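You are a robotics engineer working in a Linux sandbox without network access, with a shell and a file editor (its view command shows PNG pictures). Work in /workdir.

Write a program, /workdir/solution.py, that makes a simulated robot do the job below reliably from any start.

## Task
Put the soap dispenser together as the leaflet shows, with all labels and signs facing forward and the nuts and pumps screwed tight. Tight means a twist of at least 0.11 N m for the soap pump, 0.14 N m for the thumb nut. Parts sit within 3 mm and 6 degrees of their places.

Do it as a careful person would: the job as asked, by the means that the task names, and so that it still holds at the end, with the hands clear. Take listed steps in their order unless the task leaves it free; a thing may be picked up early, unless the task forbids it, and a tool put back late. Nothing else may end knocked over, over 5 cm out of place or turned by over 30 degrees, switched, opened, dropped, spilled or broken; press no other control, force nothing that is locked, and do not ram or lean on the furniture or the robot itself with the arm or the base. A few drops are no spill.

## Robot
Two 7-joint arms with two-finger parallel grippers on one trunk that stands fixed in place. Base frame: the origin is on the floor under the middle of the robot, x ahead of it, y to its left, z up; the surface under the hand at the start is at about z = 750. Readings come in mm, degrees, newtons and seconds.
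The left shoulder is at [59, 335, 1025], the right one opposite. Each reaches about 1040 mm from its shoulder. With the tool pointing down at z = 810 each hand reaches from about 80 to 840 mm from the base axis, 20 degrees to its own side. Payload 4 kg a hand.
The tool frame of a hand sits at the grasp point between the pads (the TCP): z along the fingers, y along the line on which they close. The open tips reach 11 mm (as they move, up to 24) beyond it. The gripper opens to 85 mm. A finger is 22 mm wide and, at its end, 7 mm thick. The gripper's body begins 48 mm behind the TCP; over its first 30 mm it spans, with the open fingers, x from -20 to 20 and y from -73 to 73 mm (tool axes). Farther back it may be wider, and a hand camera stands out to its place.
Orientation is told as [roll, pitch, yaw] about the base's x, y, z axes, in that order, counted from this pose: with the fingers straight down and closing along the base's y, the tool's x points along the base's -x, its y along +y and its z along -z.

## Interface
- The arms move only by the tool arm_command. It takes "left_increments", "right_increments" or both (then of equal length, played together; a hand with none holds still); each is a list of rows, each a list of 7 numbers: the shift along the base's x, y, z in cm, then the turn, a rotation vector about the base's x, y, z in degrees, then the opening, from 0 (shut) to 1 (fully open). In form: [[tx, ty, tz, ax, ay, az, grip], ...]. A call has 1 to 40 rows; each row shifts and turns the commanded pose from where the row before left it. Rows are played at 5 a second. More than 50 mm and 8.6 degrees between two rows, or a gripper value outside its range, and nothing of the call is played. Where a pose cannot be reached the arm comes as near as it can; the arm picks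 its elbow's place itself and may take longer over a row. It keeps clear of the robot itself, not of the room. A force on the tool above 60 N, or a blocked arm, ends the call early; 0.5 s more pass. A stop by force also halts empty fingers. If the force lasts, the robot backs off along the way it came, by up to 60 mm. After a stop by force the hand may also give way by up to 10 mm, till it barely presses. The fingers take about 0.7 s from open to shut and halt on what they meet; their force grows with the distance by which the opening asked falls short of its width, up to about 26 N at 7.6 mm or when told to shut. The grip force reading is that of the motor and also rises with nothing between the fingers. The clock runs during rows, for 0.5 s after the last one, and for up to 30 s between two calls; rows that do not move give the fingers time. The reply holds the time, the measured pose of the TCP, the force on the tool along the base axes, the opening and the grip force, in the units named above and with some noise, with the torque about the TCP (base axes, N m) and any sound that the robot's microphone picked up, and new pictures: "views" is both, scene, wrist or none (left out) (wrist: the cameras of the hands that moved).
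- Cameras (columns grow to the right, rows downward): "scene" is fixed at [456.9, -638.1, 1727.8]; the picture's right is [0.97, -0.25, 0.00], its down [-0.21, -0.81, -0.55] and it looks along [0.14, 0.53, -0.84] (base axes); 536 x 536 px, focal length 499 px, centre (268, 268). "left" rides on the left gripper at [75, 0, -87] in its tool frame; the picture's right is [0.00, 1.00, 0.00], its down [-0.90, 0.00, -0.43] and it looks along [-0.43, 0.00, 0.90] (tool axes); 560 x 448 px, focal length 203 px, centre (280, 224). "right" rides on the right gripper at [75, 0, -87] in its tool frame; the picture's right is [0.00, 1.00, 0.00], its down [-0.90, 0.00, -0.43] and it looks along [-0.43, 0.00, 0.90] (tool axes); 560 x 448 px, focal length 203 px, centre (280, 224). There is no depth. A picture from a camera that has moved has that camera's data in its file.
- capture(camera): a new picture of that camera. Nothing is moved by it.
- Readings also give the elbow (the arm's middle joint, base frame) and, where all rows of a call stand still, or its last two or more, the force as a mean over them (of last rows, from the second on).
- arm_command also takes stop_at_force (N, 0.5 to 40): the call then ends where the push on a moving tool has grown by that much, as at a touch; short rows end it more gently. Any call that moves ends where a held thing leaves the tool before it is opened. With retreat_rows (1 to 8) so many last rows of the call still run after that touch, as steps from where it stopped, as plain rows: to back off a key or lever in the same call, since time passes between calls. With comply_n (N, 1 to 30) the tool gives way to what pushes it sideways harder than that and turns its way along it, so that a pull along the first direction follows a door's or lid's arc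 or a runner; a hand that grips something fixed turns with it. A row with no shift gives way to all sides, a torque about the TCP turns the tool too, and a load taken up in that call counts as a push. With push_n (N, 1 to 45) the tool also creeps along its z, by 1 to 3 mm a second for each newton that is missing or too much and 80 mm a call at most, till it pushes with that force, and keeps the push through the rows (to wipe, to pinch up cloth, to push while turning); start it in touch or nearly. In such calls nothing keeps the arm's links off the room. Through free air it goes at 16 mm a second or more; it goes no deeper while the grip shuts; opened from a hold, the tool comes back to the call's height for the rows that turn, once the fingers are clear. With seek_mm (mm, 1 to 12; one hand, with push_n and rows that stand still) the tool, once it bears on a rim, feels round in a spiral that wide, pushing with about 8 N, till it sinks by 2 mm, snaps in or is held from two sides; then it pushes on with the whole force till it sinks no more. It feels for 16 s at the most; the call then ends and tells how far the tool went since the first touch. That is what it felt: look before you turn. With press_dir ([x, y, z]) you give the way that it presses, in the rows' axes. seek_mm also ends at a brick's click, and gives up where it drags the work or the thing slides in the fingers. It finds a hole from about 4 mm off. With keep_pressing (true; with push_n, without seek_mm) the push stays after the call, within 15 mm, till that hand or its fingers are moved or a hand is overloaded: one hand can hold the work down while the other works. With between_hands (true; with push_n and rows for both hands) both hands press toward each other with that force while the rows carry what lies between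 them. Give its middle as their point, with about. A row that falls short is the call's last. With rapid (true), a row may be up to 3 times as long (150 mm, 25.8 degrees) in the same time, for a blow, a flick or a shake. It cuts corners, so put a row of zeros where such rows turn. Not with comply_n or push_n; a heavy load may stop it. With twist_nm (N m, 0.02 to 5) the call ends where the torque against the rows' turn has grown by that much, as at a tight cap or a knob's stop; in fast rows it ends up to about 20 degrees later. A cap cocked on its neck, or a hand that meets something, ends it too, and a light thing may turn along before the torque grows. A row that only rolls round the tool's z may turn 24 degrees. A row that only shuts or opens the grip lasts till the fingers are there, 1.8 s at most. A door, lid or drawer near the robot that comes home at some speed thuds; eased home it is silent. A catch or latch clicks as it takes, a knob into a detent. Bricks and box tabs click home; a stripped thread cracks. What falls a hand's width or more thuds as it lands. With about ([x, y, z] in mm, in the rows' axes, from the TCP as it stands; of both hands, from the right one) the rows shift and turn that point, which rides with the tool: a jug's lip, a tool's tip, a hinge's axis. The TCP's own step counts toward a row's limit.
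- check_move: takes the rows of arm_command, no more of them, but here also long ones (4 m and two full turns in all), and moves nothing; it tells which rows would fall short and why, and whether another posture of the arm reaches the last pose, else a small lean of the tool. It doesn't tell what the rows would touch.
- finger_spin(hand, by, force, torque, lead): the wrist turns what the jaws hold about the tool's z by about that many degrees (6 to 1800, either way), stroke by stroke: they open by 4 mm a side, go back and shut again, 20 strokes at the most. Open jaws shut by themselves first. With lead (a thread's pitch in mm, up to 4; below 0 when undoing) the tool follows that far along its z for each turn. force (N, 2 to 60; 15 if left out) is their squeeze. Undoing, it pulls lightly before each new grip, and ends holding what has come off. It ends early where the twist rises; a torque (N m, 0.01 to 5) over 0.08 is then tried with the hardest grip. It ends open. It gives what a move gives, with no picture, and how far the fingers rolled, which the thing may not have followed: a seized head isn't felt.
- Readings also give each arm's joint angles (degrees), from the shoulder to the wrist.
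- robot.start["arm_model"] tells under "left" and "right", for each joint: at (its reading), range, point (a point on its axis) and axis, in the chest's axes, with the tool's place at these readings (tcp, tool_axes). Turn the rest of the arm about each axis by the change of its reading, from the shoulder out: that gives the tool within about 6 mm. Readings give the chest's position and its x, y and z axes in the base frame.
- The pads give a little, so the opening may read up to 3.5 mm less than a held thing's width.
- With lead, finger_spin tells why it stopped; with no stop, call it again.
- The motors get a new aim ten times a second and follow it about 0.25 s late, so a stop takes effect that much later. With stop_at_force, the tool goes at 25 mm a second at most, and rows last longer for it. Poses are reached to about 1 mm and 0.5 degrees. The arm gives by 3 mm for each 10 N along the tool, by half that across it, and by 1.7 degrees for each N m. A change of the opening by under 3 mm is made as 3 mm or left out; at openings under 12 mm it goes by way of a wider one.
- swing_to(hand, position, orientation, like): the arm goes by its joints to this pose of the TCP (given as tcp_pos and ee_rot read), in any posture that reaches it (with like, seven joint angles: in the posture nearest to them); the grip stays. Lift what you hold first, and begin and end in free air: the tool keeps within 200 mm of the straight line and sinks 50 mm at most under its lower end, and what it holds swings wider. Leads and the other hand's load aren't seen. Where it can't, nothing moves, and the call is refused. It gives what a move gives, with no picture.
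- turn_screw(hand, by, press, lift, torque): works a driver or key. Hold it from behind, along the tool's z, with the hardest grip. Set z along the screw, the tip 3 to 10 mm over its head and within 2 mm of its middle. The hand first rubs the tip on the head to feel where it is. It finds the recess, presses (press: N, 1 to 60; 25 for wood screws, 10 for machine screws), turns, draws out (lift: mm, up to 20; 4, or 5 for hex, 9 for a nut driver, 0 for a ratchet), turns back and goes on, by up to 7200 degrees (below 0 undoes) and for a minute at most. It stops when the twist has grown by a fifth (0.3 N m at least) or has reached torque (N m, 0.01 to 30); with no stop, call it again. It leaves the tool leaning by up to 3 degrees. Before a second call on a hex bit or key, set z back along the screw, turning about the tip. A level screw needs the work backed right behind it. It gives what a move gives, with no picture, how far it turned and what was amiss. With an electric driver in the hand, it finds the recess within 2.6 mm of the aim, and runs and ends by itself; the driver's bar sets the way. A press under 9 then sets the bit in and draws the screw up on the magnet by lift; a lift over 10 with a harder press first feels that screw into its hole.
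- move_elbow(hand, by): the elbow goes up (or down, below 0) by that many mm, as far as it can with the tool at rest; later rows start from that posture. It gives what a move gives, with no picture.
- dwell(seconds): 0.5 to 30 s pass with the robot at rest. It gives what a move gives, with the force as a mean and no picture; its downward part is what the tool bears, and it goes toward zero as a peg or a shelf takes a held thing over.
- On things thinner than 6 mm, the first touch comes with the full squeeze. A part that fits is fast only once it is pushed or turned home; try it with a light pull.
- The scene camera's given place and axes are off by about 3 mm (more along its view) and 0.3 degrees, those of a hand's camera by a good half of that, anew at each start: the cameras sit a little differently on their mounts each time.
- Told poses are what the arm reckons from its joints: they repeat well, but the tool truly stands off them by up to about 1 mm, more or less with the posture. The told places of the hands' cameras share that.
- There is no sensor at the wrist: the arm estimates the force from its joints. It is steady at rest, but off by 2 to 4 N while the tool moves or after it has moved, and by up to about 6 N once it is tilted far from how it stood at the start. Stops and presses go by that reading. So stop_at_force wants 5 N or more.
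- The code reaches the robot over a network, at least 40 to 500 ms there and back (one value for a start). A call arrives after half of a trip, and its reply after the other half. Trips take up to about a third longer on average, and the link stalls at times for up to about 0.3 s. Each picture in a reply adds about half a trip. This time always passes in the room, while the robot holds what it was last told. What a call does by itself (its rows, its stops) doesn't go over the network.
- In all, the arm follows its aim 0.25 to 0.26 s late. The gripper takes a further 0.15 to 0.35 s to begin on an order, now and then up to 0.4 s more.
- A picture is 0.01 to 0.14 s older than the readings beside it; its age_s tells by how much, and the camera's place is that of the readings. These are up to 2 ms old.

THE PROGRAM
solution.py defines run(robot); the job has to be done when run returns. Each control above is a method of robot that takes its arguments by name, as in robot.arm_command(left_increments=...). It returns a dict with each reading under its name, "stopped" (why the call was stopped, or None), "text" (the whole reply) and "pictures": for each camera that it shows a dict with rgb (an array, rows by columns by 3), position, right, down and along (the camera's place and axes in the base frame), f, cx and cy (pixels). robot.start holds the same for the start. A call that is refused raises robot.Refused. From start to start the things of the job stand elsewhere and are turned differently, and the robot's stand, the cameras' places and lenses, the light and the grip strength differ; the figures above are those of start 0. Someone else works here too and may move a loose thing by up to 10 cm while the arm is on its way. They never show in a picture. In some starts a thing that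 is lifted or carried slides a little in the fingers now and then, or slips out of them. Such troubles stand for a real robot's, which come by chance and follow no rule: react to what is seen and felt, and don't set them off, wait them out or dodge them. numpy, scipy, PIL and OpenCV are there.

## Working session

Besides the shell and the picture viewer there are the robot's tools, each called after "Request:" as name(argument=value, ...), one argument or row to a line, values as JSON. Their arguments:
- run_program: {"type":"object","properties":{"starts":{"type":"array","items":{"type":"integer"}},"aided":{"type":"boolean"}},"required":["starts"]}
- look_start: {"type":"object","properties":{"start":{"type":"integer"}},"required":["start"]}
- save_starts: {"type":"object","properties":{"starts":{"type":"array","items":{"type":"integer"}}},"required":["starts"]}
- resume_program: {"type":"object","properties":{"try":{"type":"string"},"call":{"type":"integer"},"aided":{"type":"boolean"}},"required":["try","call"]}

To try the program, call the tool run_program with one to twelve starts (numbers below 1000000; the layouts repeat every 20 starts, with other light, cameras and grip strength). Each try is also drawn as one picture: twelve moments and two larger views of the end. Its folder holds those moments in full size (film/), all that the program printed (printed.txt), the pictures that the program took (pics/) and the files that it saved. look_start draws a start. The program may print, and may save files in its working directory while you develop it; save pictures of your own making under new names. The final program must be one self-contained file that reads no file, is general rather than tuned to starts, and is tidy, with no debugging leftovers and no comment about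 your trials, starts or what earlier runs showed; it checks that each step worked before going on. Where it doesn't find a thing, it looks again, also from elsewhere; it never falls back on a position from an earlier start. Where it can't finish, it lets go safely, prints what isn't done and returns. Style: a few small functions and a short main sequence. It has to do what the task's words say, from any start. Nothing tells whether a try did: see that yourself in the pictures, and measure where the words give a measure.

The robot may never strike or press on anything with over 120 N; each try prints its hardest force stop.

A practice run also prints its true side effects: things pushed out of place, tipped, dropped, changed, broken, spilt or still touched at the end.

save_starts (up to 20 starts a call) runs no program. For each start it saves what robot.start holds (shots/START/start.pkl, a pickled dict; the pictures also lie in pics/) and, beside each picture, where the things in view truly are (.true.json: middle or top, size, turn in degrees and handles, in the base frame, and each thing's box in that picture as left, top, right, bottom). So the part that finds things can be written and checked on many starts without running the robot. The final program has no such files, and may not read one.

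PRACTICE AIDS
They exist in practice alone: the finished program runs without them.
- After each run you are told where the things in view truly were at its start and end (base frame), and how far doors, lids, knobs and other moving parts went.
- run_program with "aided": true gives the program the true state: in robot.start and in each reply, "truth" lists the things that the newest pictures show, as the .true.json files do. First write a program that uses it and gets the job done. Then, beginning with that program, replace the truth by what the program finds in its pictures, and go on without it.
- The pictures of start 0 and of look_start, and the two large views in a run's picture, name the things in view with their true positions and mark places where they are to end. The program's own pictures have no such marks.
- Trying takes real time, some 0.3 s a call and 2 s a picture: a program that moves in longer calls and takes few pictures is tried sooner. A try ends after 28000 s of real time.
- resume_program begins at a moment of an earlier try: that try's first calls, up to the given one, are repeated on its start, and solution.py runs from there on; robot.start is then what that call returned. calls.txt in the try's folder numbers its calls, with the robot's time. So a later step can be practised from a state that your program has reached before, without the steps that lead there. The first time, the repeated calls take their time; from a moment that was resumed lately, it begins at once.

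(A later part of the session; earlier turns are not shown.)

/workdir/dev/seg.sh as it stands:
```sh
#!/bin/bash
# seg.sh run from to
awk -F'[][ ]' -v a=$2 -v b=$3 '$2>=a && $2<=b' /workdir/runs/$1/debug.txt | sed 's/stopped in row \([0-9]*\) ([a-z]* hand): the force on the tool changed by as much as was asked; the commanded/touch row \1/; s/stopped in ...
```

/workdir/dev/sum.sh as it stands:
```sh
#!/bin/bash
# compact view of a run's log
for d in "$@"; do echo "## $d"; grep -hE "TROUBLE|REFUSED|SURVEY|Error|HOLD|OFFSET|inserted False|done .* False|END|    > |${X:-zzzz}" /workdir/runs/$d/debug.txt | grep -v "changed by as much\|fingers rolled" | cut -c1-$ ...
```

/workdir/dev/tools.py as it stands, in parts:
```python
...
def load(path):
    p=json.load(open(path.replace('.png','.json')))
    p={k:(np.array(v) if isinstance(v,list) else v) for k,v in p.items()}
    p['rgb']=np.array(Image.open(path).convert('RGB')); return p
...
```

View /workdir/runs/034_start5/film.png

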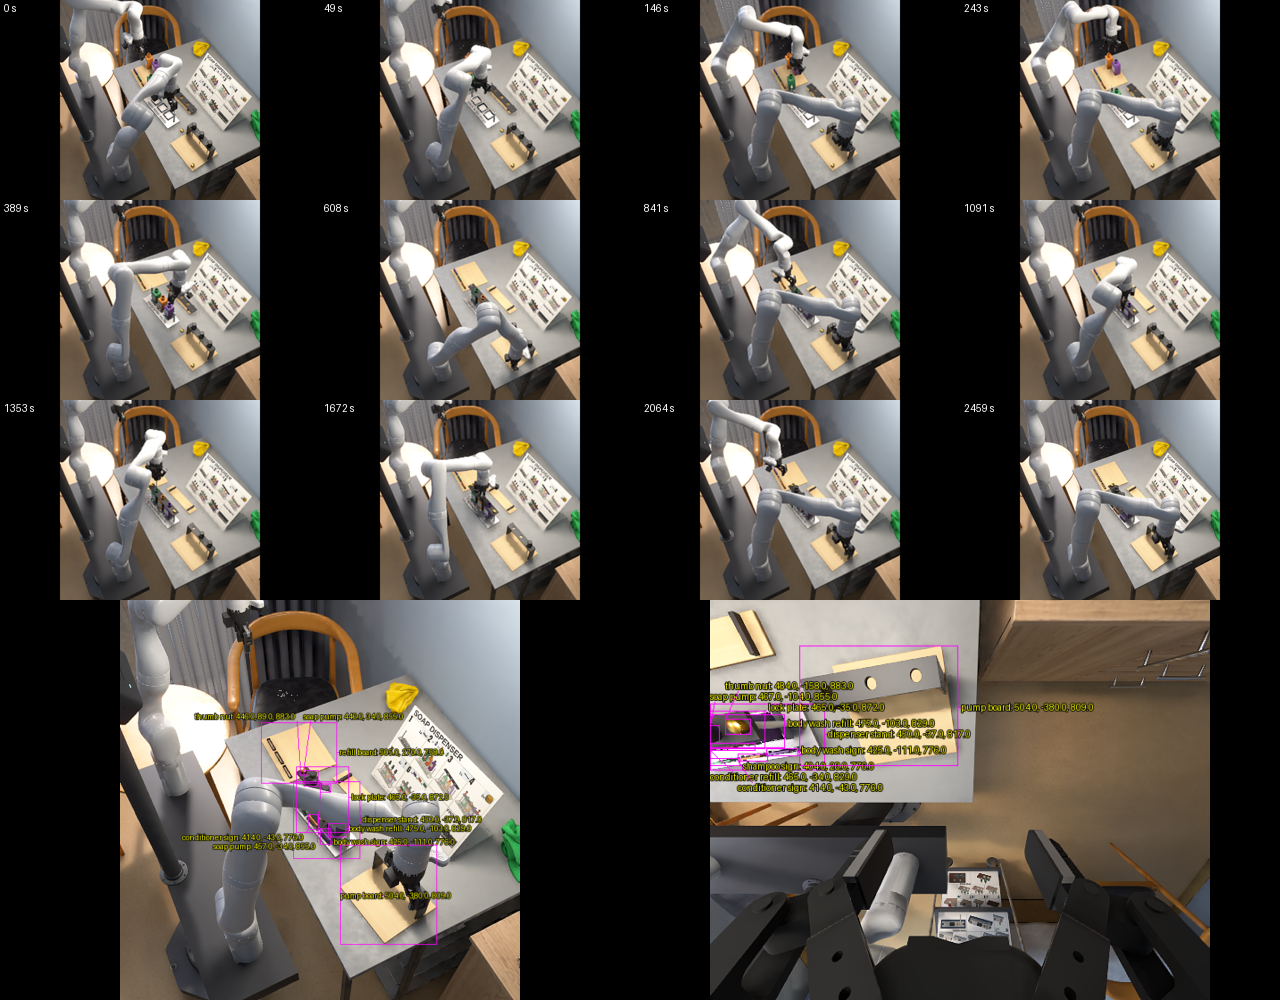

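```bash
cd /workdir && dev/seg.sh 034_start0 240 304 200; python3 - <<'EOF'
import pickle
c=pickle.load(open('/workdir/runs/034_start0/looks.pkl','rb'))['calls']
for n,name,side,r in c:
    if 294<=n<=303: print(n,name,side,{k.replace(side+'_',''):v for k,v in r.items() if 'elbow' not in k})
EOF
```

```text
[293 739s]  let go l 633.3,34.5,903.0 lean 0,0 yaw -132 roll 65/79 None
[295 741s]  clinch [633.5  34.9 889.4]
[301 752s] TROUBLE the arm fell short @ follow<rise<clinch<screw<advance<persist
[301 752s]  let go l 633.5,34.8,957.8 lean -0,-0 yaw 79 roll -71/-70 None
294 arm_command left {'stopped': None, 'time': 739.6, 'tcp_pos': [633.3, 34.6, 903.1], 'ee_rot': [-0.2, 0.2, -132.1], 'ft_force': [-0.3, 0.1, 1.2], 'mean force': [-0.24, 0.03, 1.22], 'ft_torque': [0.0, 0.04, -0.03], 'finger_gap': 34.5, 'grip_force': 0.0, 'joint angles': [36.2, 54.3, 24.9, 48.9, -20.0, 80.3, -65.4], "left joints allow a turn about the tool's z of": [260.0, -120.0]}
295 arm_command left {'stopped': None, 'time': 741.2, 'tcp_pos': [633.6, 34.8, 928.2], 'ee_rot': [-0.2, 0.2, -132.1], 'ft_force': [0.1, 0.0, 0.1], 'ft_torque': [0.01, 0.17, -0.12], 'finger_gap': 34.5, 'grip_force': 0.0, 'joint angles': [35.8, 53.4, 24.9, 45.9, -19.6, 83.9, -66.0], "left joints allow a turn about the tool's z of": [260.0, -120.0]}
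296 arm_command left {'stopped': None, 'time': 742.8, 'tcp_pos': [633.6, 34.8, 928.2], 'ee_rot': [-0.2, 0.2, -132.1], 'ft_force': [0.1, -0.1, 0.0], 'mean force': [0.06, -0.05, 0.01], 'ft_torque': [0.02, 0.15, -0.11], 'finger_gap': 0.0, 'grip_force': 20.4, 'joint angles': [35.8, 53.4, 24.9, 45.9, -19.6, 83.9, -66.0], "left joints allow a turn about the tool's z of": [260.0, -120.0]}
297 arm_command left {'stopped': None, 'time': 743.8, 'tcp_pos': [633.3, 35.1, 928.0], 'ee_rot': [-0.2, 0.2, -141.0], 'ft_force': [0.1, -0.4, -0.2], 'ft_torque': [0.09, 0.17, -0.07], 'finger_gap': 0.0, 'grip_force': 21.2, 'joint angles': [35.2, 53.2, 23.1, 46.0, -18.2, 83.6, -57.7], "left joints allow a turn about the tool's z of": [250.0, -130.0]}
298 arm_command left {'stopped': None, 'time': 745.1, 'tcp_pos': [633.5, 35.0, 915.4], 'ee_rot': [-0.3, 0.2, -141.0], 'ft_force': [-2.3, 0.7, 2.1], 'ft_torque': [-0.08, -0.27, 0.03], 'finger_gap': 0.0, 'grip_force': 21.1, 'joint angles': [35.3, 53.7, 23.0, 47.3, -18.2, 81.9, -57.5], "left joints allow a turn about the tool's z of": [250.0, -130.0]}
299 arm_command left {'stopped': None, 'time': 746.7, 'tcp_pos': [634.1, 35.3, 914.6], 'ee_rot': [0.2, 0.3, -141.0], 'ft_force': [-8.6, 4.0, 21.1], 'mean force': [-7.0, 3.31, 15.79], 'ft_torque': [-0.03, -0.07, -0.03], 'finger_gap': 0.0, 'grip_force': 16.0, 'joint angles': [35.3, 53.4, 22.8, 48.2, -18.3, 80.9, -57.3], "left joints allow a turn about the tool's z of": [260.0, -130.0]}
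300 arm_command left {'stopped': None, 'time': 751.1, 'tcp_pos': [630.1, 29.1, 914.6], 'ee_rot': [-0.3, 0.2, 78.9], 'ft_force': [-9.3, -1.5, 20.2], 'ft_torque': [-0.05, 0.22, 0.17], 'finger_gap': 0.0, 'grip_force': 16.3, 'joint angles': [25.0, 52.9, -7.4, 47.6, 5.9, 79.4, 70.6], "left joints allow a turn about the tool's z of": [120.0, -270.0]}
301 arm_command left {'stopped': None, 'time': 752.3, 'tcp_pos': [633.5, 34.8, 957.8], 'ee_rot': [-0.1, 0.1, 78.9], 'ft_force': [-1.5, 0.3, 0.6], 'ft_torque': [-0.12, -0.1, -0.12], 'finger_gap': 0.0, 'grip_force': 21.1, 'joint angles': [24.6, 52.1, -7.6, 41.3, 5.9, 86.7, 71.4], "left joints allow a turn about the tool's z of": [110.0, -260.0]}
302 arm_command left {'stopped': None, 'time': 753.8, 'tcp_pos': [633.6, 34.8, 957.6], 'ee_rot': [-0.1, 0.1, 78.9], 'ft_force': [-1.4, 0.3, 0.5], 'mean force': [-1.43, 0.28, 0.48], 'ft_torque': [-0.11, -0.09, -0.12], 'finger_gap': 12.0, 'grip_force': 0.1, 'joint angles': [24.7, 52.1, -7.6, 41.3, 5.9, 86.7, 71.4], "left joints allow a turn about the tool's z of": [110.0, -260.0]}
303 arm_command left {'stopped': None, 'time': 755.4, 'tcp_pos': [633.4, 35.2, 982.3], 'ee_rot': [-0.1, 0.1, 78.9], 'ft_force': [-1.0, 1.4, 1.0], 'ft_torque': [-0.23, -0.02, 0.02], 'finger_gap': 12.0, 'grip_force': 0.0, 'joint angles': [24.8, 52.0, -7.6, 37.2, 5.9, 91.0, 71.6], "left joints allow a turn about the tool's z of": [110.0, -260.0]}
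```

```bash
cd /workdir && for s in 2 4 5 11 16; do W=200 X="PLAN" dev/sum.sh 034_start$s | head -50; done
```

```text
## 034_start2
[0 0s] SURVEY
[43 146s] PLAN shampoo refill left grip [  0.   -0.  133.2   0.    0.  150. ] to stand -70.0,16.0,12.0 y0.0 t0.0 rolls 91 -88 0.5s
[96 284s] PLAN conditioner refill left grip [   0.     0.   133.2   -0.     0.  -105. ] to stand 0.0,16.0,12.0 y0.0 t0.0 rolls -20 24 0.3s
[147 420s] PLAN body wash refill left grip [ 9.2  0.  84.5  0.  75.  -0. ] to refill board 0.0,50.0,8.0 y-180.0 t0.0 rolls 7 -153 0.8s
[182 516s] PLAN body wash refill left grip [  0.   -0.  133.2   0.    0.  150. ] to stand 70.0,16.0,12.0 y0.0 t0.0 rolls 71 -76 0.3s
[214 600s] PLAN lock plate right grip [  0.   -0.   21.1   0.    0.  180. ] to stand 0.0,16.0,118.0 y180.0 t0.0 rolls 44 28 0.0s
[231 643s]  inserted False [-0.7  2.3 29. ] [-0.  -0.1  0.3]
[250 699s] PLAN left thumb nut right grip [   0.     0.    26.8   -0.     0.  -160. ] to stand -125.0,16.0,132.5 y135.0 t0.0 rolls -8 -1 1.0s
[375 985s] PLAN right thumb nut right grip [  6.7  -1.2  28.8   5.2  29.5 170. ] to stand 125.0,16.0,132.5 y-135.0 t0.0 rolls -16 38 2.8s
[387 1018s]  look r 393.0,-128.4,977.8 lean -28,-11 yaw -68 roll 44/44 HOLD change [-0.7  0.1  0.2] [-0.1 -3.6  0. ] held ERR [ 0.7 -0.8 -0.2] y155 T0
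[391 1026s]  inserted False [0.5 0.4 2.6] [ 0.   0.1 -0.2]
[512 1314s] PLAN shampoo pump right grip [ -0.    0.   25.6  -0.   -0.  -60. ] to stand -70.0,16.0,138.0 y0.0 t0.0 rolls 9 -35 0.9s
[584 1494s] PLAN conditioner pump right grip [  0.    0.   25.6  -0.    0.  -90. ] to stand 0.0,16.0,138.0 y0.0 t0.0 rolls -12 -62 0.6s
[601 1539s]  inserted False [0.3 0.3 9.7] [-0.1 -0.1 -0.3]
[610 1568s]    > arm_command r stopped in row 2 (right hand): it sank and bears again, or is held from two sides; the commanded pos the right tool went since the first touch: [-3.2, 0.9, -9.2] [419.3,
[666 1704s] PLAN body wash pump right grip [  0.    0.   25.6  -0.    0.  -90. ] to stand 70.0,16.0,138.0 y0.0 t0.0 rolls -4 -58 0.6s
[751 1922s] PLAN shampoo sign left grip [-0.  -0.  34.8  0.  -0.  90. ] to refill board 0.0,-75.0,8.0 y180.0 t0.0 rolls -157 23 0.3s
[784 2012s] PLAN shampoo sign left grip [-0.  -6.8 33.3 24.  -0.  90. ] to stand -70.0,-35.0,12.0 y0.0 t0.0 rolls 10 -46 0.1s
[841 2178s] PLAN conditioner sign right grip [-0.  -6.8 33.3 24.  -0.  90. ] to stand 0.0,-35.0,12.0 y0.0 t0.0 rolls 85 53 0.2s
[898 2336s] PLAN body wash sign left grip [  0.    0.   34.8  -0.    0.  -90. ] to refill board 72.0,-75.0,8.0 y0.0 t0.0 rolls 10 34 0.9s
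[931 2420s] PLAN body wash sign right grip [-0.  -6.8 33.3 24.  -0.  90. ] to stand 70.0,-35.0,12.0 y0.0 t0.0 rolls 85 41 0.2s
[937 2435s] TROUBLE the body wash sign has been moved @ home_in<approach<pick<advance<persist<assemble
[952 2480s] PLAN body wash sign right grip [-0.  -6.8 33.3 24.  -0.  90. ] to stand 70.0,-35.0,12.0 y0.0 t0.0 rolls 85 41 0.1s
[958 2494s] TROUBLE the body wash sign has been moved @ home_in<approach<pick<advance<persist<assemble
[973 2540s] PLAN body wash sign right grip [-0.  -6.8 33.3 24.  -0.  90. ] to stand 70.0,-35.0,12.0 y0.0 t0.0 rolls 85 41 0.2s
[979 2554s] TROUBLE the body wash sign has been moved @ home_in<approach<pick<advance<persist<assemble
[979 2554s] ===== done body wash sign False
[994 2599s] PLAN body wash sign right grip [-0.  -6.8 33.3 24.  -0.  90. ] to stand 70.0,-35.0,12.0 y0.0 t0.0 rolls 85 41 0.2s
[1000 2613s] TROUBLE the body wash sign has been moved @ home_in<approach<pick<advance<persist<assemble
[1015 2658s] PLAN body wash sign right grip [-0.  -6.8 33.3 24.  -0.  90. ] to stand 70.0,-35.0,12.0 y0.0 t0.0 rolls 85 41 0.2s
[1061 2783s] END cpu 189
## 034_start4
[0 0s] SURVEY
[38 135s] PLAN shampoo refill right grip [ -0.  -27.5  97.4  75.   -0.   90. ] to stand -70.0,16.0,12.0 y0.0 t0.0 rolls 59 36 0.3s
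[90 282s] PLAN conditioner refill left grip [  0.    0.  133.2  -0.    0.  -90. ] to stand 0.0,16.0,12.0 y0.0 t0.0 rolls -11 22 0.3s
[137 405s] PLAN body wash refill left grip [   0.     0.   133.2   -0.     0.  -105. ] to stand 70.0,16.0,12.0 y0.0 t0.0 rolls -8 14 0.3s
[150 431s]  look l 418.5,-15.8,1082.6 lean -0,0 yaw 142 roll 16/11 HOLD change [-0.2 -0.   2.7] [-0.   0.1  0.5] held ERR [ 0.5  0.9 -1.3] y-0 T0
[175 504s] PLAN lock plate left grip [-0.   0.  21.1  0.  -0.  -0. ] to stand 0.0,16.0,118.0 y180.0 t0.0 rolls -60 -68 0.0s
[205 591s] PLAN left thumb nut right grip [  0.   -0.   26.8   0.    0.  180. ] to stand -125.0,16.0,132.5 y180.0 t0.0 rolls -14 15 1.1s
[343 928s] PLAN right thumb nut right grip [  0.2  -0.9  29.8  14.8   2.6 100. ] to stand 125.0,16.0,132.5 y-45.0 t0.0 rolls -57 57 1.4s
[470 1231s] PLAN shampoo pump right grip [ -0.    0.   25.6  -0.   -0.  -60. ] to stand -70.0,16.0,138.0 y0.0 t0.0 rolls 6 -45 1.1s
[542 1423s] PLAN conditioner pump right grip [  0.    0.   25.6  -0.    0.  -90. ] to stand 0.0,16.0,138.0 y0.0 t0.0 rolls -32 -74 1.1s
[559 1468s]  inserted False [ 0.4  0.5 10. ] [-0.2  0.1 -0.3]
[624 1637s] PLAN body wash pump right grip [  0.    0.   25.6  -0.    0.  -90. ] to stand 70.0,16.0,138.0 y0.0 t0.0 rolls -15 -72 0.8s
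[703 1853s] PLAN shampoo sign left grip [-0.  -0.  34.8  0.  -0.  90. ] to refill board 0.0,-75.0,8.0 y180.0 t0.0 rolls -169 11 0.3s
[707 1863s] TROUBLE the shampoo sign has been moved @ home_in<approach<pick<advance<persist<assemble
[720 1905s] PLAN shampoo sign left grip [-0.  -0.  34.8  0.  -0.  90. ] to refill board 0.0,-75.0,8.0 y180.0 t0.0 rolls -169 11 0.3s
[724 1915s] TROUBLE the shampoo sign has been moved @ home_in<approach<pick<advance<persist<assemble
[739 1981s] PLAN shampoo sign left grip [-0.  -0.  34.8  0.  -0.  90. ] to refill board 0.0,-75.0,8.0 y180.0 t0.0 rolls -169 11 0.3s
[752 2015s]  look l 430.3,372.1,984.7 lean 0,-0 yaw -180 roll -7/3 HOLD change [-1.   0.   0.5] [ 0. -1.  0.] held ERR [-0.6  1.2 -0.8] y-0 T0
[776 2092s] PLAN shampoo sign left grip [-0.  -6.8 33.3 24.  -0.  90. ] to stand -70.0,-35.0,12.0 y0.0 t0.0 rolls 5 -38 0.1s
[789 2128s]  look l 419.2,136.6,983.2 lean -9,-22 yaw -23 roll -160/-152 HOLD change [-1.5  0.1  2.1] [-0.1 -0.4  0. ] held ERR [ 1.6  0.2 -0.9] y0 T0
[827 2253s] PLAN conditioner sign left grip [  0.    0.   34.8  -0.    0.  -90. ] to refill board 72.0,-75.0,8.0 y180.0 t0.0 rolls 22 -158 0.6s
[840 2285s]  look l 430.5,299.1,985.0 lean 0,-0 yaw -0 roll 175/-167 HOLD change [-2.2  0.   2.4] [-0.  -1.1  0.1] held ERR [ 2.5  0.2 -2.3] y-0 T0
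[860 2344s] PLAN conditioner sign left grip [-0.  -6.8 33.3 24.  -0.  90. ] to stand 0.0,-35.0,12.0 y0.0 t0.0 rolls 10 -46 0.1s
[907 2490s] PLAN body wash sign left grip [-0.  -6.8 33.3 24.  -0.  90. ] to stand 70.0,-35.0,12.0 y0.0 t0.0 rolls -17 -56 0.1s
[921 2534s]  look l 364.8,5.9,982.4 lean -9,-22 yaw -22 roll -129/-121 HOLD change [-1.9  0.1  3.6] [-0. -3.  0.] held ERR [ 0.6  0.4 -0.1] y-0 T2
[952 2634s] END cpu 204
## 034_start5
[0 0s] SURVEY
[43 142s] PLAN shampoo refill left grip [  0.   -0.  133.2   0.    0.  135. ] to stand -70.0,16.0,12.0 y0.0 t0.0 rolls 67 -81 0.6s
[80 239s] PLAN conditioner refill left grip [   0.     0.   133.2   -0.     0.  -120. ] to stand 0.0,16.0,12.0 y0.0 t0.0 rolls -29 28 0.4s
[117 335s] PLAN body wash refill left grip [   0.     0.   133.2   -0.     0.  -135. ] to stand 70.0,16.0,12.0 y0.0 t0.0 rolls -27 15 0.4s
[159 439s] PLAN lock plate right grip [  0.   -0.   21.1   0.    0.  180. ] to stand 0.0,16.0,118.0 y180.0 t0.0 rolls 65 55 0.0s
[176 482s]  inserted False [1.6 1.  7.4] [0.4 0.1 0.3]
[179 485s]  look r 557.8,-21.3,971.2 lean -0,-0 yaw -81 roll 50/62 HOLD change [-1.4  0.1  0.3] [-0.1 -4.1 -0.2] held ERR [ 0.1 -1.3 -1.2] y180 T5
[186 520s]    > arm_command r  the right tool went since the first touch: [6.4, 0.7, -0.1] [472.1, -34.3, 916.8] F [1.0, 1.9, 6.6] [-0.17, 0.06, -0.15] gap 44.0
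[186 520s]  inserted False [ 8.2  1.4 27.4] [ 0.1 -0.1 -0.1]
[195 548s]    > arm_command r stopped in row 2 (right hand): it sank and bears again, or is held from two sides; the commanded pos the right tool went since the first touch: [-0.8, -3.3, -5.9] [464.7,
[207 585s] PLAN left thumb nut right grip [  0.   -0.   26.8   0.    0.  160. ] to stand -125.0,16.0,132.5 y135.0 t0.0 rolls -15 -19 1.4s
[340 893s] PLAN right thumb nut left grip [-12.   -2.1  26.3   7.8 -44.3  10. ] to stand 125.0,16.0,132.5 y45.0 t0.0 rolls -66 -66 2.0s
[357 935s]  look l 471.7,-152.7,922.2 lean -20,-40 yaw -27 roll -69/-70 HOLD change [ 3.4  0.  -1.4] [-0.   6.8  0. ] held ERR [-2.6  0.9 -0.8] y119 T0
[359 939s]    > arm_command l  heard: thud [471.7, -153.1, 910.4] F [-0.1, 0.7, 3.7] [0.21, 0.23, -0.28] gap 31.8
[369 968s] PLAN right thumb nut right grip [   0.    22.8    6.1 -105.     0.    90. ] to pump board 74.0,-60.0,14.3 y-89.2 t35.0 rolls -141 151 0.8s
[395 1036s] PLAN right thumb nut right grip [ -0.    0.   26.8  -0.   -0.  -50. ] to stand 125.0,16.0,132.5 y0.0 t0.0 rolls -37 18 1.5s
[516 1303s] PLAN shampoo pump right grip [ -0.    0.   25.6  -0.   -0.  -60. ] to stand -70.0,16.0,138.0 y0.0 t0.0 rolls 27 -11 0.7s
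[533 1346s]  inserted False [0.9 0.2 9.1] [-0.1 -0.2 -0. ]
[536 1349s]  look r 454.6,35.2,1074.3 lean 0,0 yaw -141 roll -10/-9 HOLD change [-0.6 -0.2  0.9] [ 0.  -0.8  3.9] held ERR [ 0.1 -0.8 -0.7] y1 T1
[542 1374s]    > arm_command r stopped in row 2 (right hand): it sank and bears again, or is held from two sides; the commanded pos the right tool went since the first touch: [-2.2, -0.5, -8.5] [453.3
[598 1508s] PLAN conditioner pump right grip [ -0.    0.   25.6  -0.   -0.  -60. ] to stand 0.0,16.0,138.0 y0.0 t0.0 rolls 35 -5 0.7s
[615 1551s]  inserted False [0.2 0.4 8. ] [-0.4 -0.2  0.1]
[624 1578s]    > arm_command r stopped in row 2 (right hand): it sank and bears again, or is held from two sides; the commanded pos the right tool went since the first touch: [0.0, -2.9, -9.3] [465.9,
[680 1713s] PLAN body wash pump right grip [  0.    0.   25.6  -0.    0.  -90. ] to stand 70.0,16.0,138.0 y0.0 t0.0 rolls 13 -28 0.6s
[697 1756s]  inserted False [ 0.5 -0.3  9.6] [ 0.1 -0.3 -0.1]
[700 1760s]  look r 475.9,-103.3,1073.0 lean -0,0 yaw -171 roll -19/-26 HOLD change [-0.6  0.   0.9] [ 0.  -1.5  0.5] held ERR [-0.   0.4 -0.8] y0 T1
[769 1936s] PLAN shampoo sign right grip [-0.  -6.8 33.3 24.  -0.  90. ] to stand -70.0,-35.0,12.0 y0.0 t0.0 rolls 93 68 0.1s
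[824 2091s] PLAN conditioner sign right grip [-0.  -6.8 33.3 24.  -0.  90. ] to stand 0.0,-35.0,12.0 y0.0 t0.0 rolls 86 58 0.2s
[877 2244s] PLAN body wash sign left grip [  0.    0.   34.8  -0.    0.  -90. ] to refill board 72.0,-75.0,8.0 y180.0 t0.0 rolls 15 -145 0.9s
[890 2274s]  look l 430.1,197.5,983.9 lean 0,-0 yaw -0 roll -153/-152 HOLD change [-1.4 -0.   0.3] [ 0.1 -0.1 -0.1] held ERR [ 1.7 -0.4 -0.6] y-0 T0
[910 2334s] PLAN body wash sign left grip [-0.  -6.8 33.3 24.  -0.  90. ] to stand 70.0,-35.0,12.0 y0.0 t0.0 rolls 18 -73 0.2s
[923 2363s]  look l 419.2,-113.2,982.0 lean 3,-24 yaw 9 roll -90/-92 HOLD change [-1.1 -0.1  4.6] [ 0.1 -3.6 -0.1] held ERR [ 0.  -1.   0.6] y-0 T2
[956 2458s] END cpu 166
## 034_start11
[0 0s] SURVEY
[45 150s] PLAN shampoo refill left grip [ -0.    0.  133.2  -0.   -0.  -15. ] to stand -70.0,16.0,12.0 y0.0 t0.0 rolls -97 83 0.7s
[100 294s] PLAN conditioner refill left grip [   0.     0.   133.2   -0.     0.  -105. ] to stand 0.0,16.0,12.0 y0.0 t0.0 rolls -5 1 0.5s
[115 327s]  look l 339.8,-86.4,1083.6 lean -0,-0 yaw 117 roll 12/-2 HOLD change [-0.6 -0.2  5.9] [ 0.  -0.1  0. ] held ERR [-0.5  0.2 -0.4] y-0 T0
[154 434s] PLAN body wash refill left grip [   0.     0.   133.2   -0.     0.  -120. ] to stand 70.0,16.0,12.0 y0.0 t0.0 rolls -2 -7 0.5s
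[192 530s] PLAN lock plate right grip [  0.   -0.   21.1   0.    0.  180. ] to stand 0.0,16.0,118.0 y180.0 t0.0 rolls 53 -10 0.0s
[204 557s]  look r 402.9,-157.8,971.2 lean 0,-0 yaw -138 roll -1/7 HOLD change [ 0.3 -0.2  4.8] [0.2 0.1 0.1] held ERR [0.1 1.6 0.6] y-180 T0
[210 575s]  inserted False [ 1.5 -1.1 24.7] [0.2 0.1 0.1]
[213 579s]  look r 401.7,-158.5,976.5 lean -0,-0 yaw -138 roll -1/6 HOLD change [-0.5 -0.  -0.2] [ 0.1 -1.9 -0.4] held ERR [-0.3  1.5  0.1] y-179 T4
[217 586s]  look r 275.9,-16.5,935.5 lean 1,-2 yaw -138 roll -35/-24 HOLD change [-0.3  0.1  0.1] [-0.1 -2.4  0.4] held ERR [-0.6  1.1 -0. ] y180 T2
[220 614s]    > arm_command r  the right tool went since the first touch: [4.4, 3.3, 0.6] [341.4, -85.0, 923.9] F [-1.5, -2.2, 8.7] [-0.15, -0.03, -0.1] gap 43.9
[220 614s]  inserted False [ 3.   2.7 29.4] [ 0.4 -0.2 -0.9]
[229 652s]    > arm_command r  the right tool went since the first touch: [0.8, -5.2, 0.9] [340.9, -94.3, 923.8] F [-0.5, 2.2, 7.6] [0.07, 0.25, 0.0] gap 43.9
[229 652s]  inserted False [ 2.4 -6.3 29.3] [ 0.3 -0.1  0.2]
[229 652s] TROUBLE it does not go in @ put<advance<persist<assemble<run<run<<module>
[239 683s] PLAN lock plate right grip [  0.   -0.   21.1   0.    0.  180. ] to stand 0.0,16.0,118.0 y180.0 t0.0 rolls 54 -10 0.0s
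[251 709s]  look r 403.0,-157.4,971.1 lean -0,-0 yaw -138 roll -0/7 HOLD change [ 0.7 -0.1  3.9] [ 0.1 -0.2  0.2] held ERR [-0.4  1.2  0.1] y180 T0
[256 726s]  inserted False [ 0.6 -1.7 28.9] [-0.2 -0.   0.3]
[265 764s]    > arm_command r  the right tool went since the first touch: [4.8, -2.4, 0.6] [345.5, -91.0, 922.4] F [0.1, 1.2, 6.8] [0.12, 0.18, -0.03] gap 43.9
[265 764s]  inserted False [ 6.5 -3.6 29.4] [ 0.4 -0.5 -2.7]
[272 780s]    > arm_command r stopped in row 26 (right hand): the held thing left the tool; the commanded pose is now the measured heard: thud [319.6, -63.0, 933.2] F [-0.8, 1.2, -0.2] [-0.34, -0.17, 
[272 780s] TROUBLE it slipped out of the fingers @ read<play<follow<lower<insert<put<advance
[275 784s] SURVEY
[295 861s] PLAN lock plate left grip [-0.   0.  21.1  0.  -0.  -0. ] to stand 0.0,16.0,118.0 y180.0 t0.0 rolls -73 -74 0.0s
[314 914s]  inserted False [-1.8  1.3 28.3] [-0.2  0.1 -0. ]
[317 918s]  look l 276.1,-17.0,971.6 lean 0,0 yaw 41 roll -69/-73 HOLD change [-0.1 -0.1  6.5] [0.1 0.4 0.3] held ERR [ 0.2  0.9 -0.4] y-180 T180
[338 981s] PLAN left thumb nut right grip [ -4.4   5.2  28.8 -23.  -19.3 -50. ] to stand -125.0,16.0,132.5 y-45.0 t0.0 rolls 17 -66 2.1s
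[354 1020s]  inserted False [ 1.2 -0.   2.5] [ 0.1  0.1 -0.2]
[468 1269s] PLAN right thumb nut right grip [   6.7    1.2   28.8   -5.2   29.5 -170. ] to stand 125.0,16.0,132.5 y180.0 t0.0 rolls -10 -3 1.4s
[605 1611s] PLAN shampoo pump right grip [  0.    0.   25.6  -0.    0.  -90. ] to stand -70.0,16.0,138.0 y0.0 t0.0 rolls -4 -98 0.8s
[679 1796s] PLAN conditioner pump right grip [  0.    0.   25.6  -0.    0.  -90. ] to stand 0.0,16.0,138.0 y0.0 t0.0 rolls -13 -99 0.7s
[691 1827s]  look r 340.0,-87.4,1073.9 lean 0,-0 yaw 132 roll -88/-96 HOLD change [-0.2 -0.1 -0.4] [-0.2 -1.   1. ] held ERR [-2.1  0.7 -0.3] y6 T0
[696 1844s]  inserted False [0.7 0.6 8.7] [ 0.1 -0.   0.1]
[705 1882s]    > arm_command r  the right tool went since the first touch: [2.2, -5.5, 0.7] [341.2, -92.4, 913.0] F [3.5, 12.8, 6.3] [0.2, 0.1, 0.0] gap 31.2
[763 2025s] PLAN body wash pump right grip [  0.    0.   25.6  -0.    0.  -90. ] to stand 70.0,16.0,138.0 y0.0 t0.0 rolls -23 -99 0.7s
[780 2072s]  inserted False [ 0.3 -0.   8.6] [ 0.1 -0.3 -0.2]
[783 2076s]  look r 288.2,-134.5,1074.3 lean 0,0 yaw 132 roll -88/-96 HOLD change [-0.5  0.1 -0. ] [-0.4 -2.1 -0.1] held ERR [-1.4  1.1  0.4] y0 T1
[789 2101s]    > arm_command r stopped in row 2 (right hand): it sank and bears again, or is held from two sides; the commanded pos the right tool went since the first touch: [-2.7, -1.1, -9.2] [285.3
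[856 2273s] PLAN shampoo sign right grip [-0.  -6.8 33.3 24.  -0.  90. ] to stand -70.0,-35.0,12.0 y0.0 t0.0 rolls 76 39 0.2s
[862 2288s] TROUBLE the shampoo sign has been moved @ home_in<approach<pick<advance<persist<assemble
[877 2333s] PLAN shampoo sign right grip [-0.  -6.8 33.3 24.  -0.  90. ] to stand -70.0,-35.0,12.0 y0.0 t0.0 rolls 76 39 0.2s
[883 2348s] TROUBLE the shampoo sign has been moved @ home_in<approach<pick<advance<persist<assemble
[902 2407s] PLAN shampoo sign right grip [-0.  -6.8 33.3 24.  -0.  90. ] to stand -70.0,-35.0,12.0 y0.0 t0.0 rolls 76 39 0.2s
[930 2482s] SURVEY
[950 2535s] PLAN shampoo sign left grip [  0.    6.8  33.3 -24.    0.  -90. ] to refill board 0.0,-75.0,8.0 y0.0 t0.0 rolls -59 19 1.1s
[955 2553s] TROUBLE the shampoo sign has been moved @ home_in<approach<pick<advance<persist<assemble
[955 2553s] ===== done shampoo sign False
[972 2610s] PLAN conditioner sign right grip [-0.  -6.8 33.3 24.  -0.  90. ] to stand 0.0,-35.0,12.0 y0.0 t0.0 rolls 68 30 0.2s
[987 2646s]  look r 300.6,-44.8,983.5 lean -18,-16 yaw -48 roll 47/49 HOLD change [-0.4  0.1 -0.2] [-0.   0.9 -0.1] held ERR [-0.4 -0.3 -0.6] y0 T0
## 034_start16
[0 0s] SURVEY
[39 130s] PLAN shampoo refill left grip [  0.   -0.  133.2   0.    0.  180. ] to stand -70.0,16.0,12.0 y0.0 t0.0 rolls 42 -33 0.6s
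[52 154s]  look l 528.6,-50.7,1083.9 lean -0,-0 yaw 103 roll -36/-36 HOLD change [-0.3  0.7  0. ] [-0.3 -0.   9.3] held ERR [-0.7  0.  -1.5] y1 T0
[76 223s] PLAN conditioner refill left grip [   0.     0.   133.2   -0.     0.  -120. ] to stand 0.0,16.0,12.0 y0.0 t0.0 rolls -25 28 0.4s
[133 363s] PLAN body wash refill right grip [  4.8  -0.   90.2   0.   30.  180. ] to stand 70.0,16.0,12.0 y0.0 t0.0 rolls -114 -64 0.6s
[181 488s] PLAN lock plate right grip [  0.   -0.   21.1   0.    0.  180. ] to stand 0.0,16.0,118.0 y180.0 t0.0 rolls 62 71 0.0s
[209 563s] PLAN left thumb nut right grip [  0.9  -0.   29.8   0.   15.  180. ] to stand -125.0,16.0,132.5 y-135.0 t0.0 rolls 9 89 2.0s
[324 809s] TROUBLE the arm fell short @ follow<rise<clinch<screw<advance<persist
[362 884s] TROUBLE the arm fell short @ follow<rise<clinch<screw<advance<persist
[410 991s] PLAN right thumb nut right grip [   0.     0.    26.8   -0.     0.  -130. ] to stand 125.0,16.0,132.5 y45.0 t0.0 rolls 50 -1 1.8s
[533 1252s] PLAN shampoo pump right grip [  0.    0.   25.6  -0.    0.  -90. ] to stand -70.0,16.0,138.0 y0.0 t0.0 rolls -12 -25 0.5s
[550 1292s]  inserted False [-0.4  0.2  9.4] [-0.   0.   0.2]
[559 1320s]    > arm_command r stopped in row 2 (right hand): it sank and bears again, or is held from two sides; the commanded pos the right tool went since the first touch: [-2.8, -1.6, -9.3] [527.7
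[613 1444s] PLAN conditioner pump right grip [  0.    0.   25.6  -0.    0.  -90. ] to stand 0.0,16.0,138.0 y0.0 t0.0 rolls 3 -18 0.5s
[630 1486s]  inserted False [ 0.   0.7 11.1] [ 0.1 -0.2  0. ]
[639 1510s]    > arm_command r stopped in row 2 (right hand): it sank and bears again, or is held from two sides; the commanded pos the right tool went since the first touch: [-0.8, 1.8, -9.1] [543.9,
[693 1636s] PLAN body wash pump right grip [  0.    0.   25.6  -0.    0.  -90. ] to stand 70.0,16.0,138.0 y0.0 t0.0 rolls -4 -11 0.6s
[772 1826s] PLAN shampoo sign left grip [-0.  -6.8 33.3 24.  -0.  90. ] to stand -70.0,-35.0,12.0 y0.0 t0.0 rolls -44 -75 0.2s
[823 1972s] PLAN conditioner sign right grip [-0.  -6.8 33.3 24.  -0.  90. ] to stand 0.0,-35.0,12.0 y0.0 t0.0 rolls 89 67 0.2s
[838 2004s]  look r 486.0,-128.2,983.4 lean 5,-23 yaw 12 roll 140/141 HOLD change [-3.6  0.1  0.4] [-0.  -2.7 -0. ] held ERR [-0.5 -1.   1.6] y0 T1
[878 2123s] PLAN body wash sign left grip [-0.  -6.8 33.3 24.  -0.  90. ] to stand 70.0,-35.0,12.0 y0.0 t0.0 rolls -37 -89 0.1s
[924 2246s] END cpu 156
```

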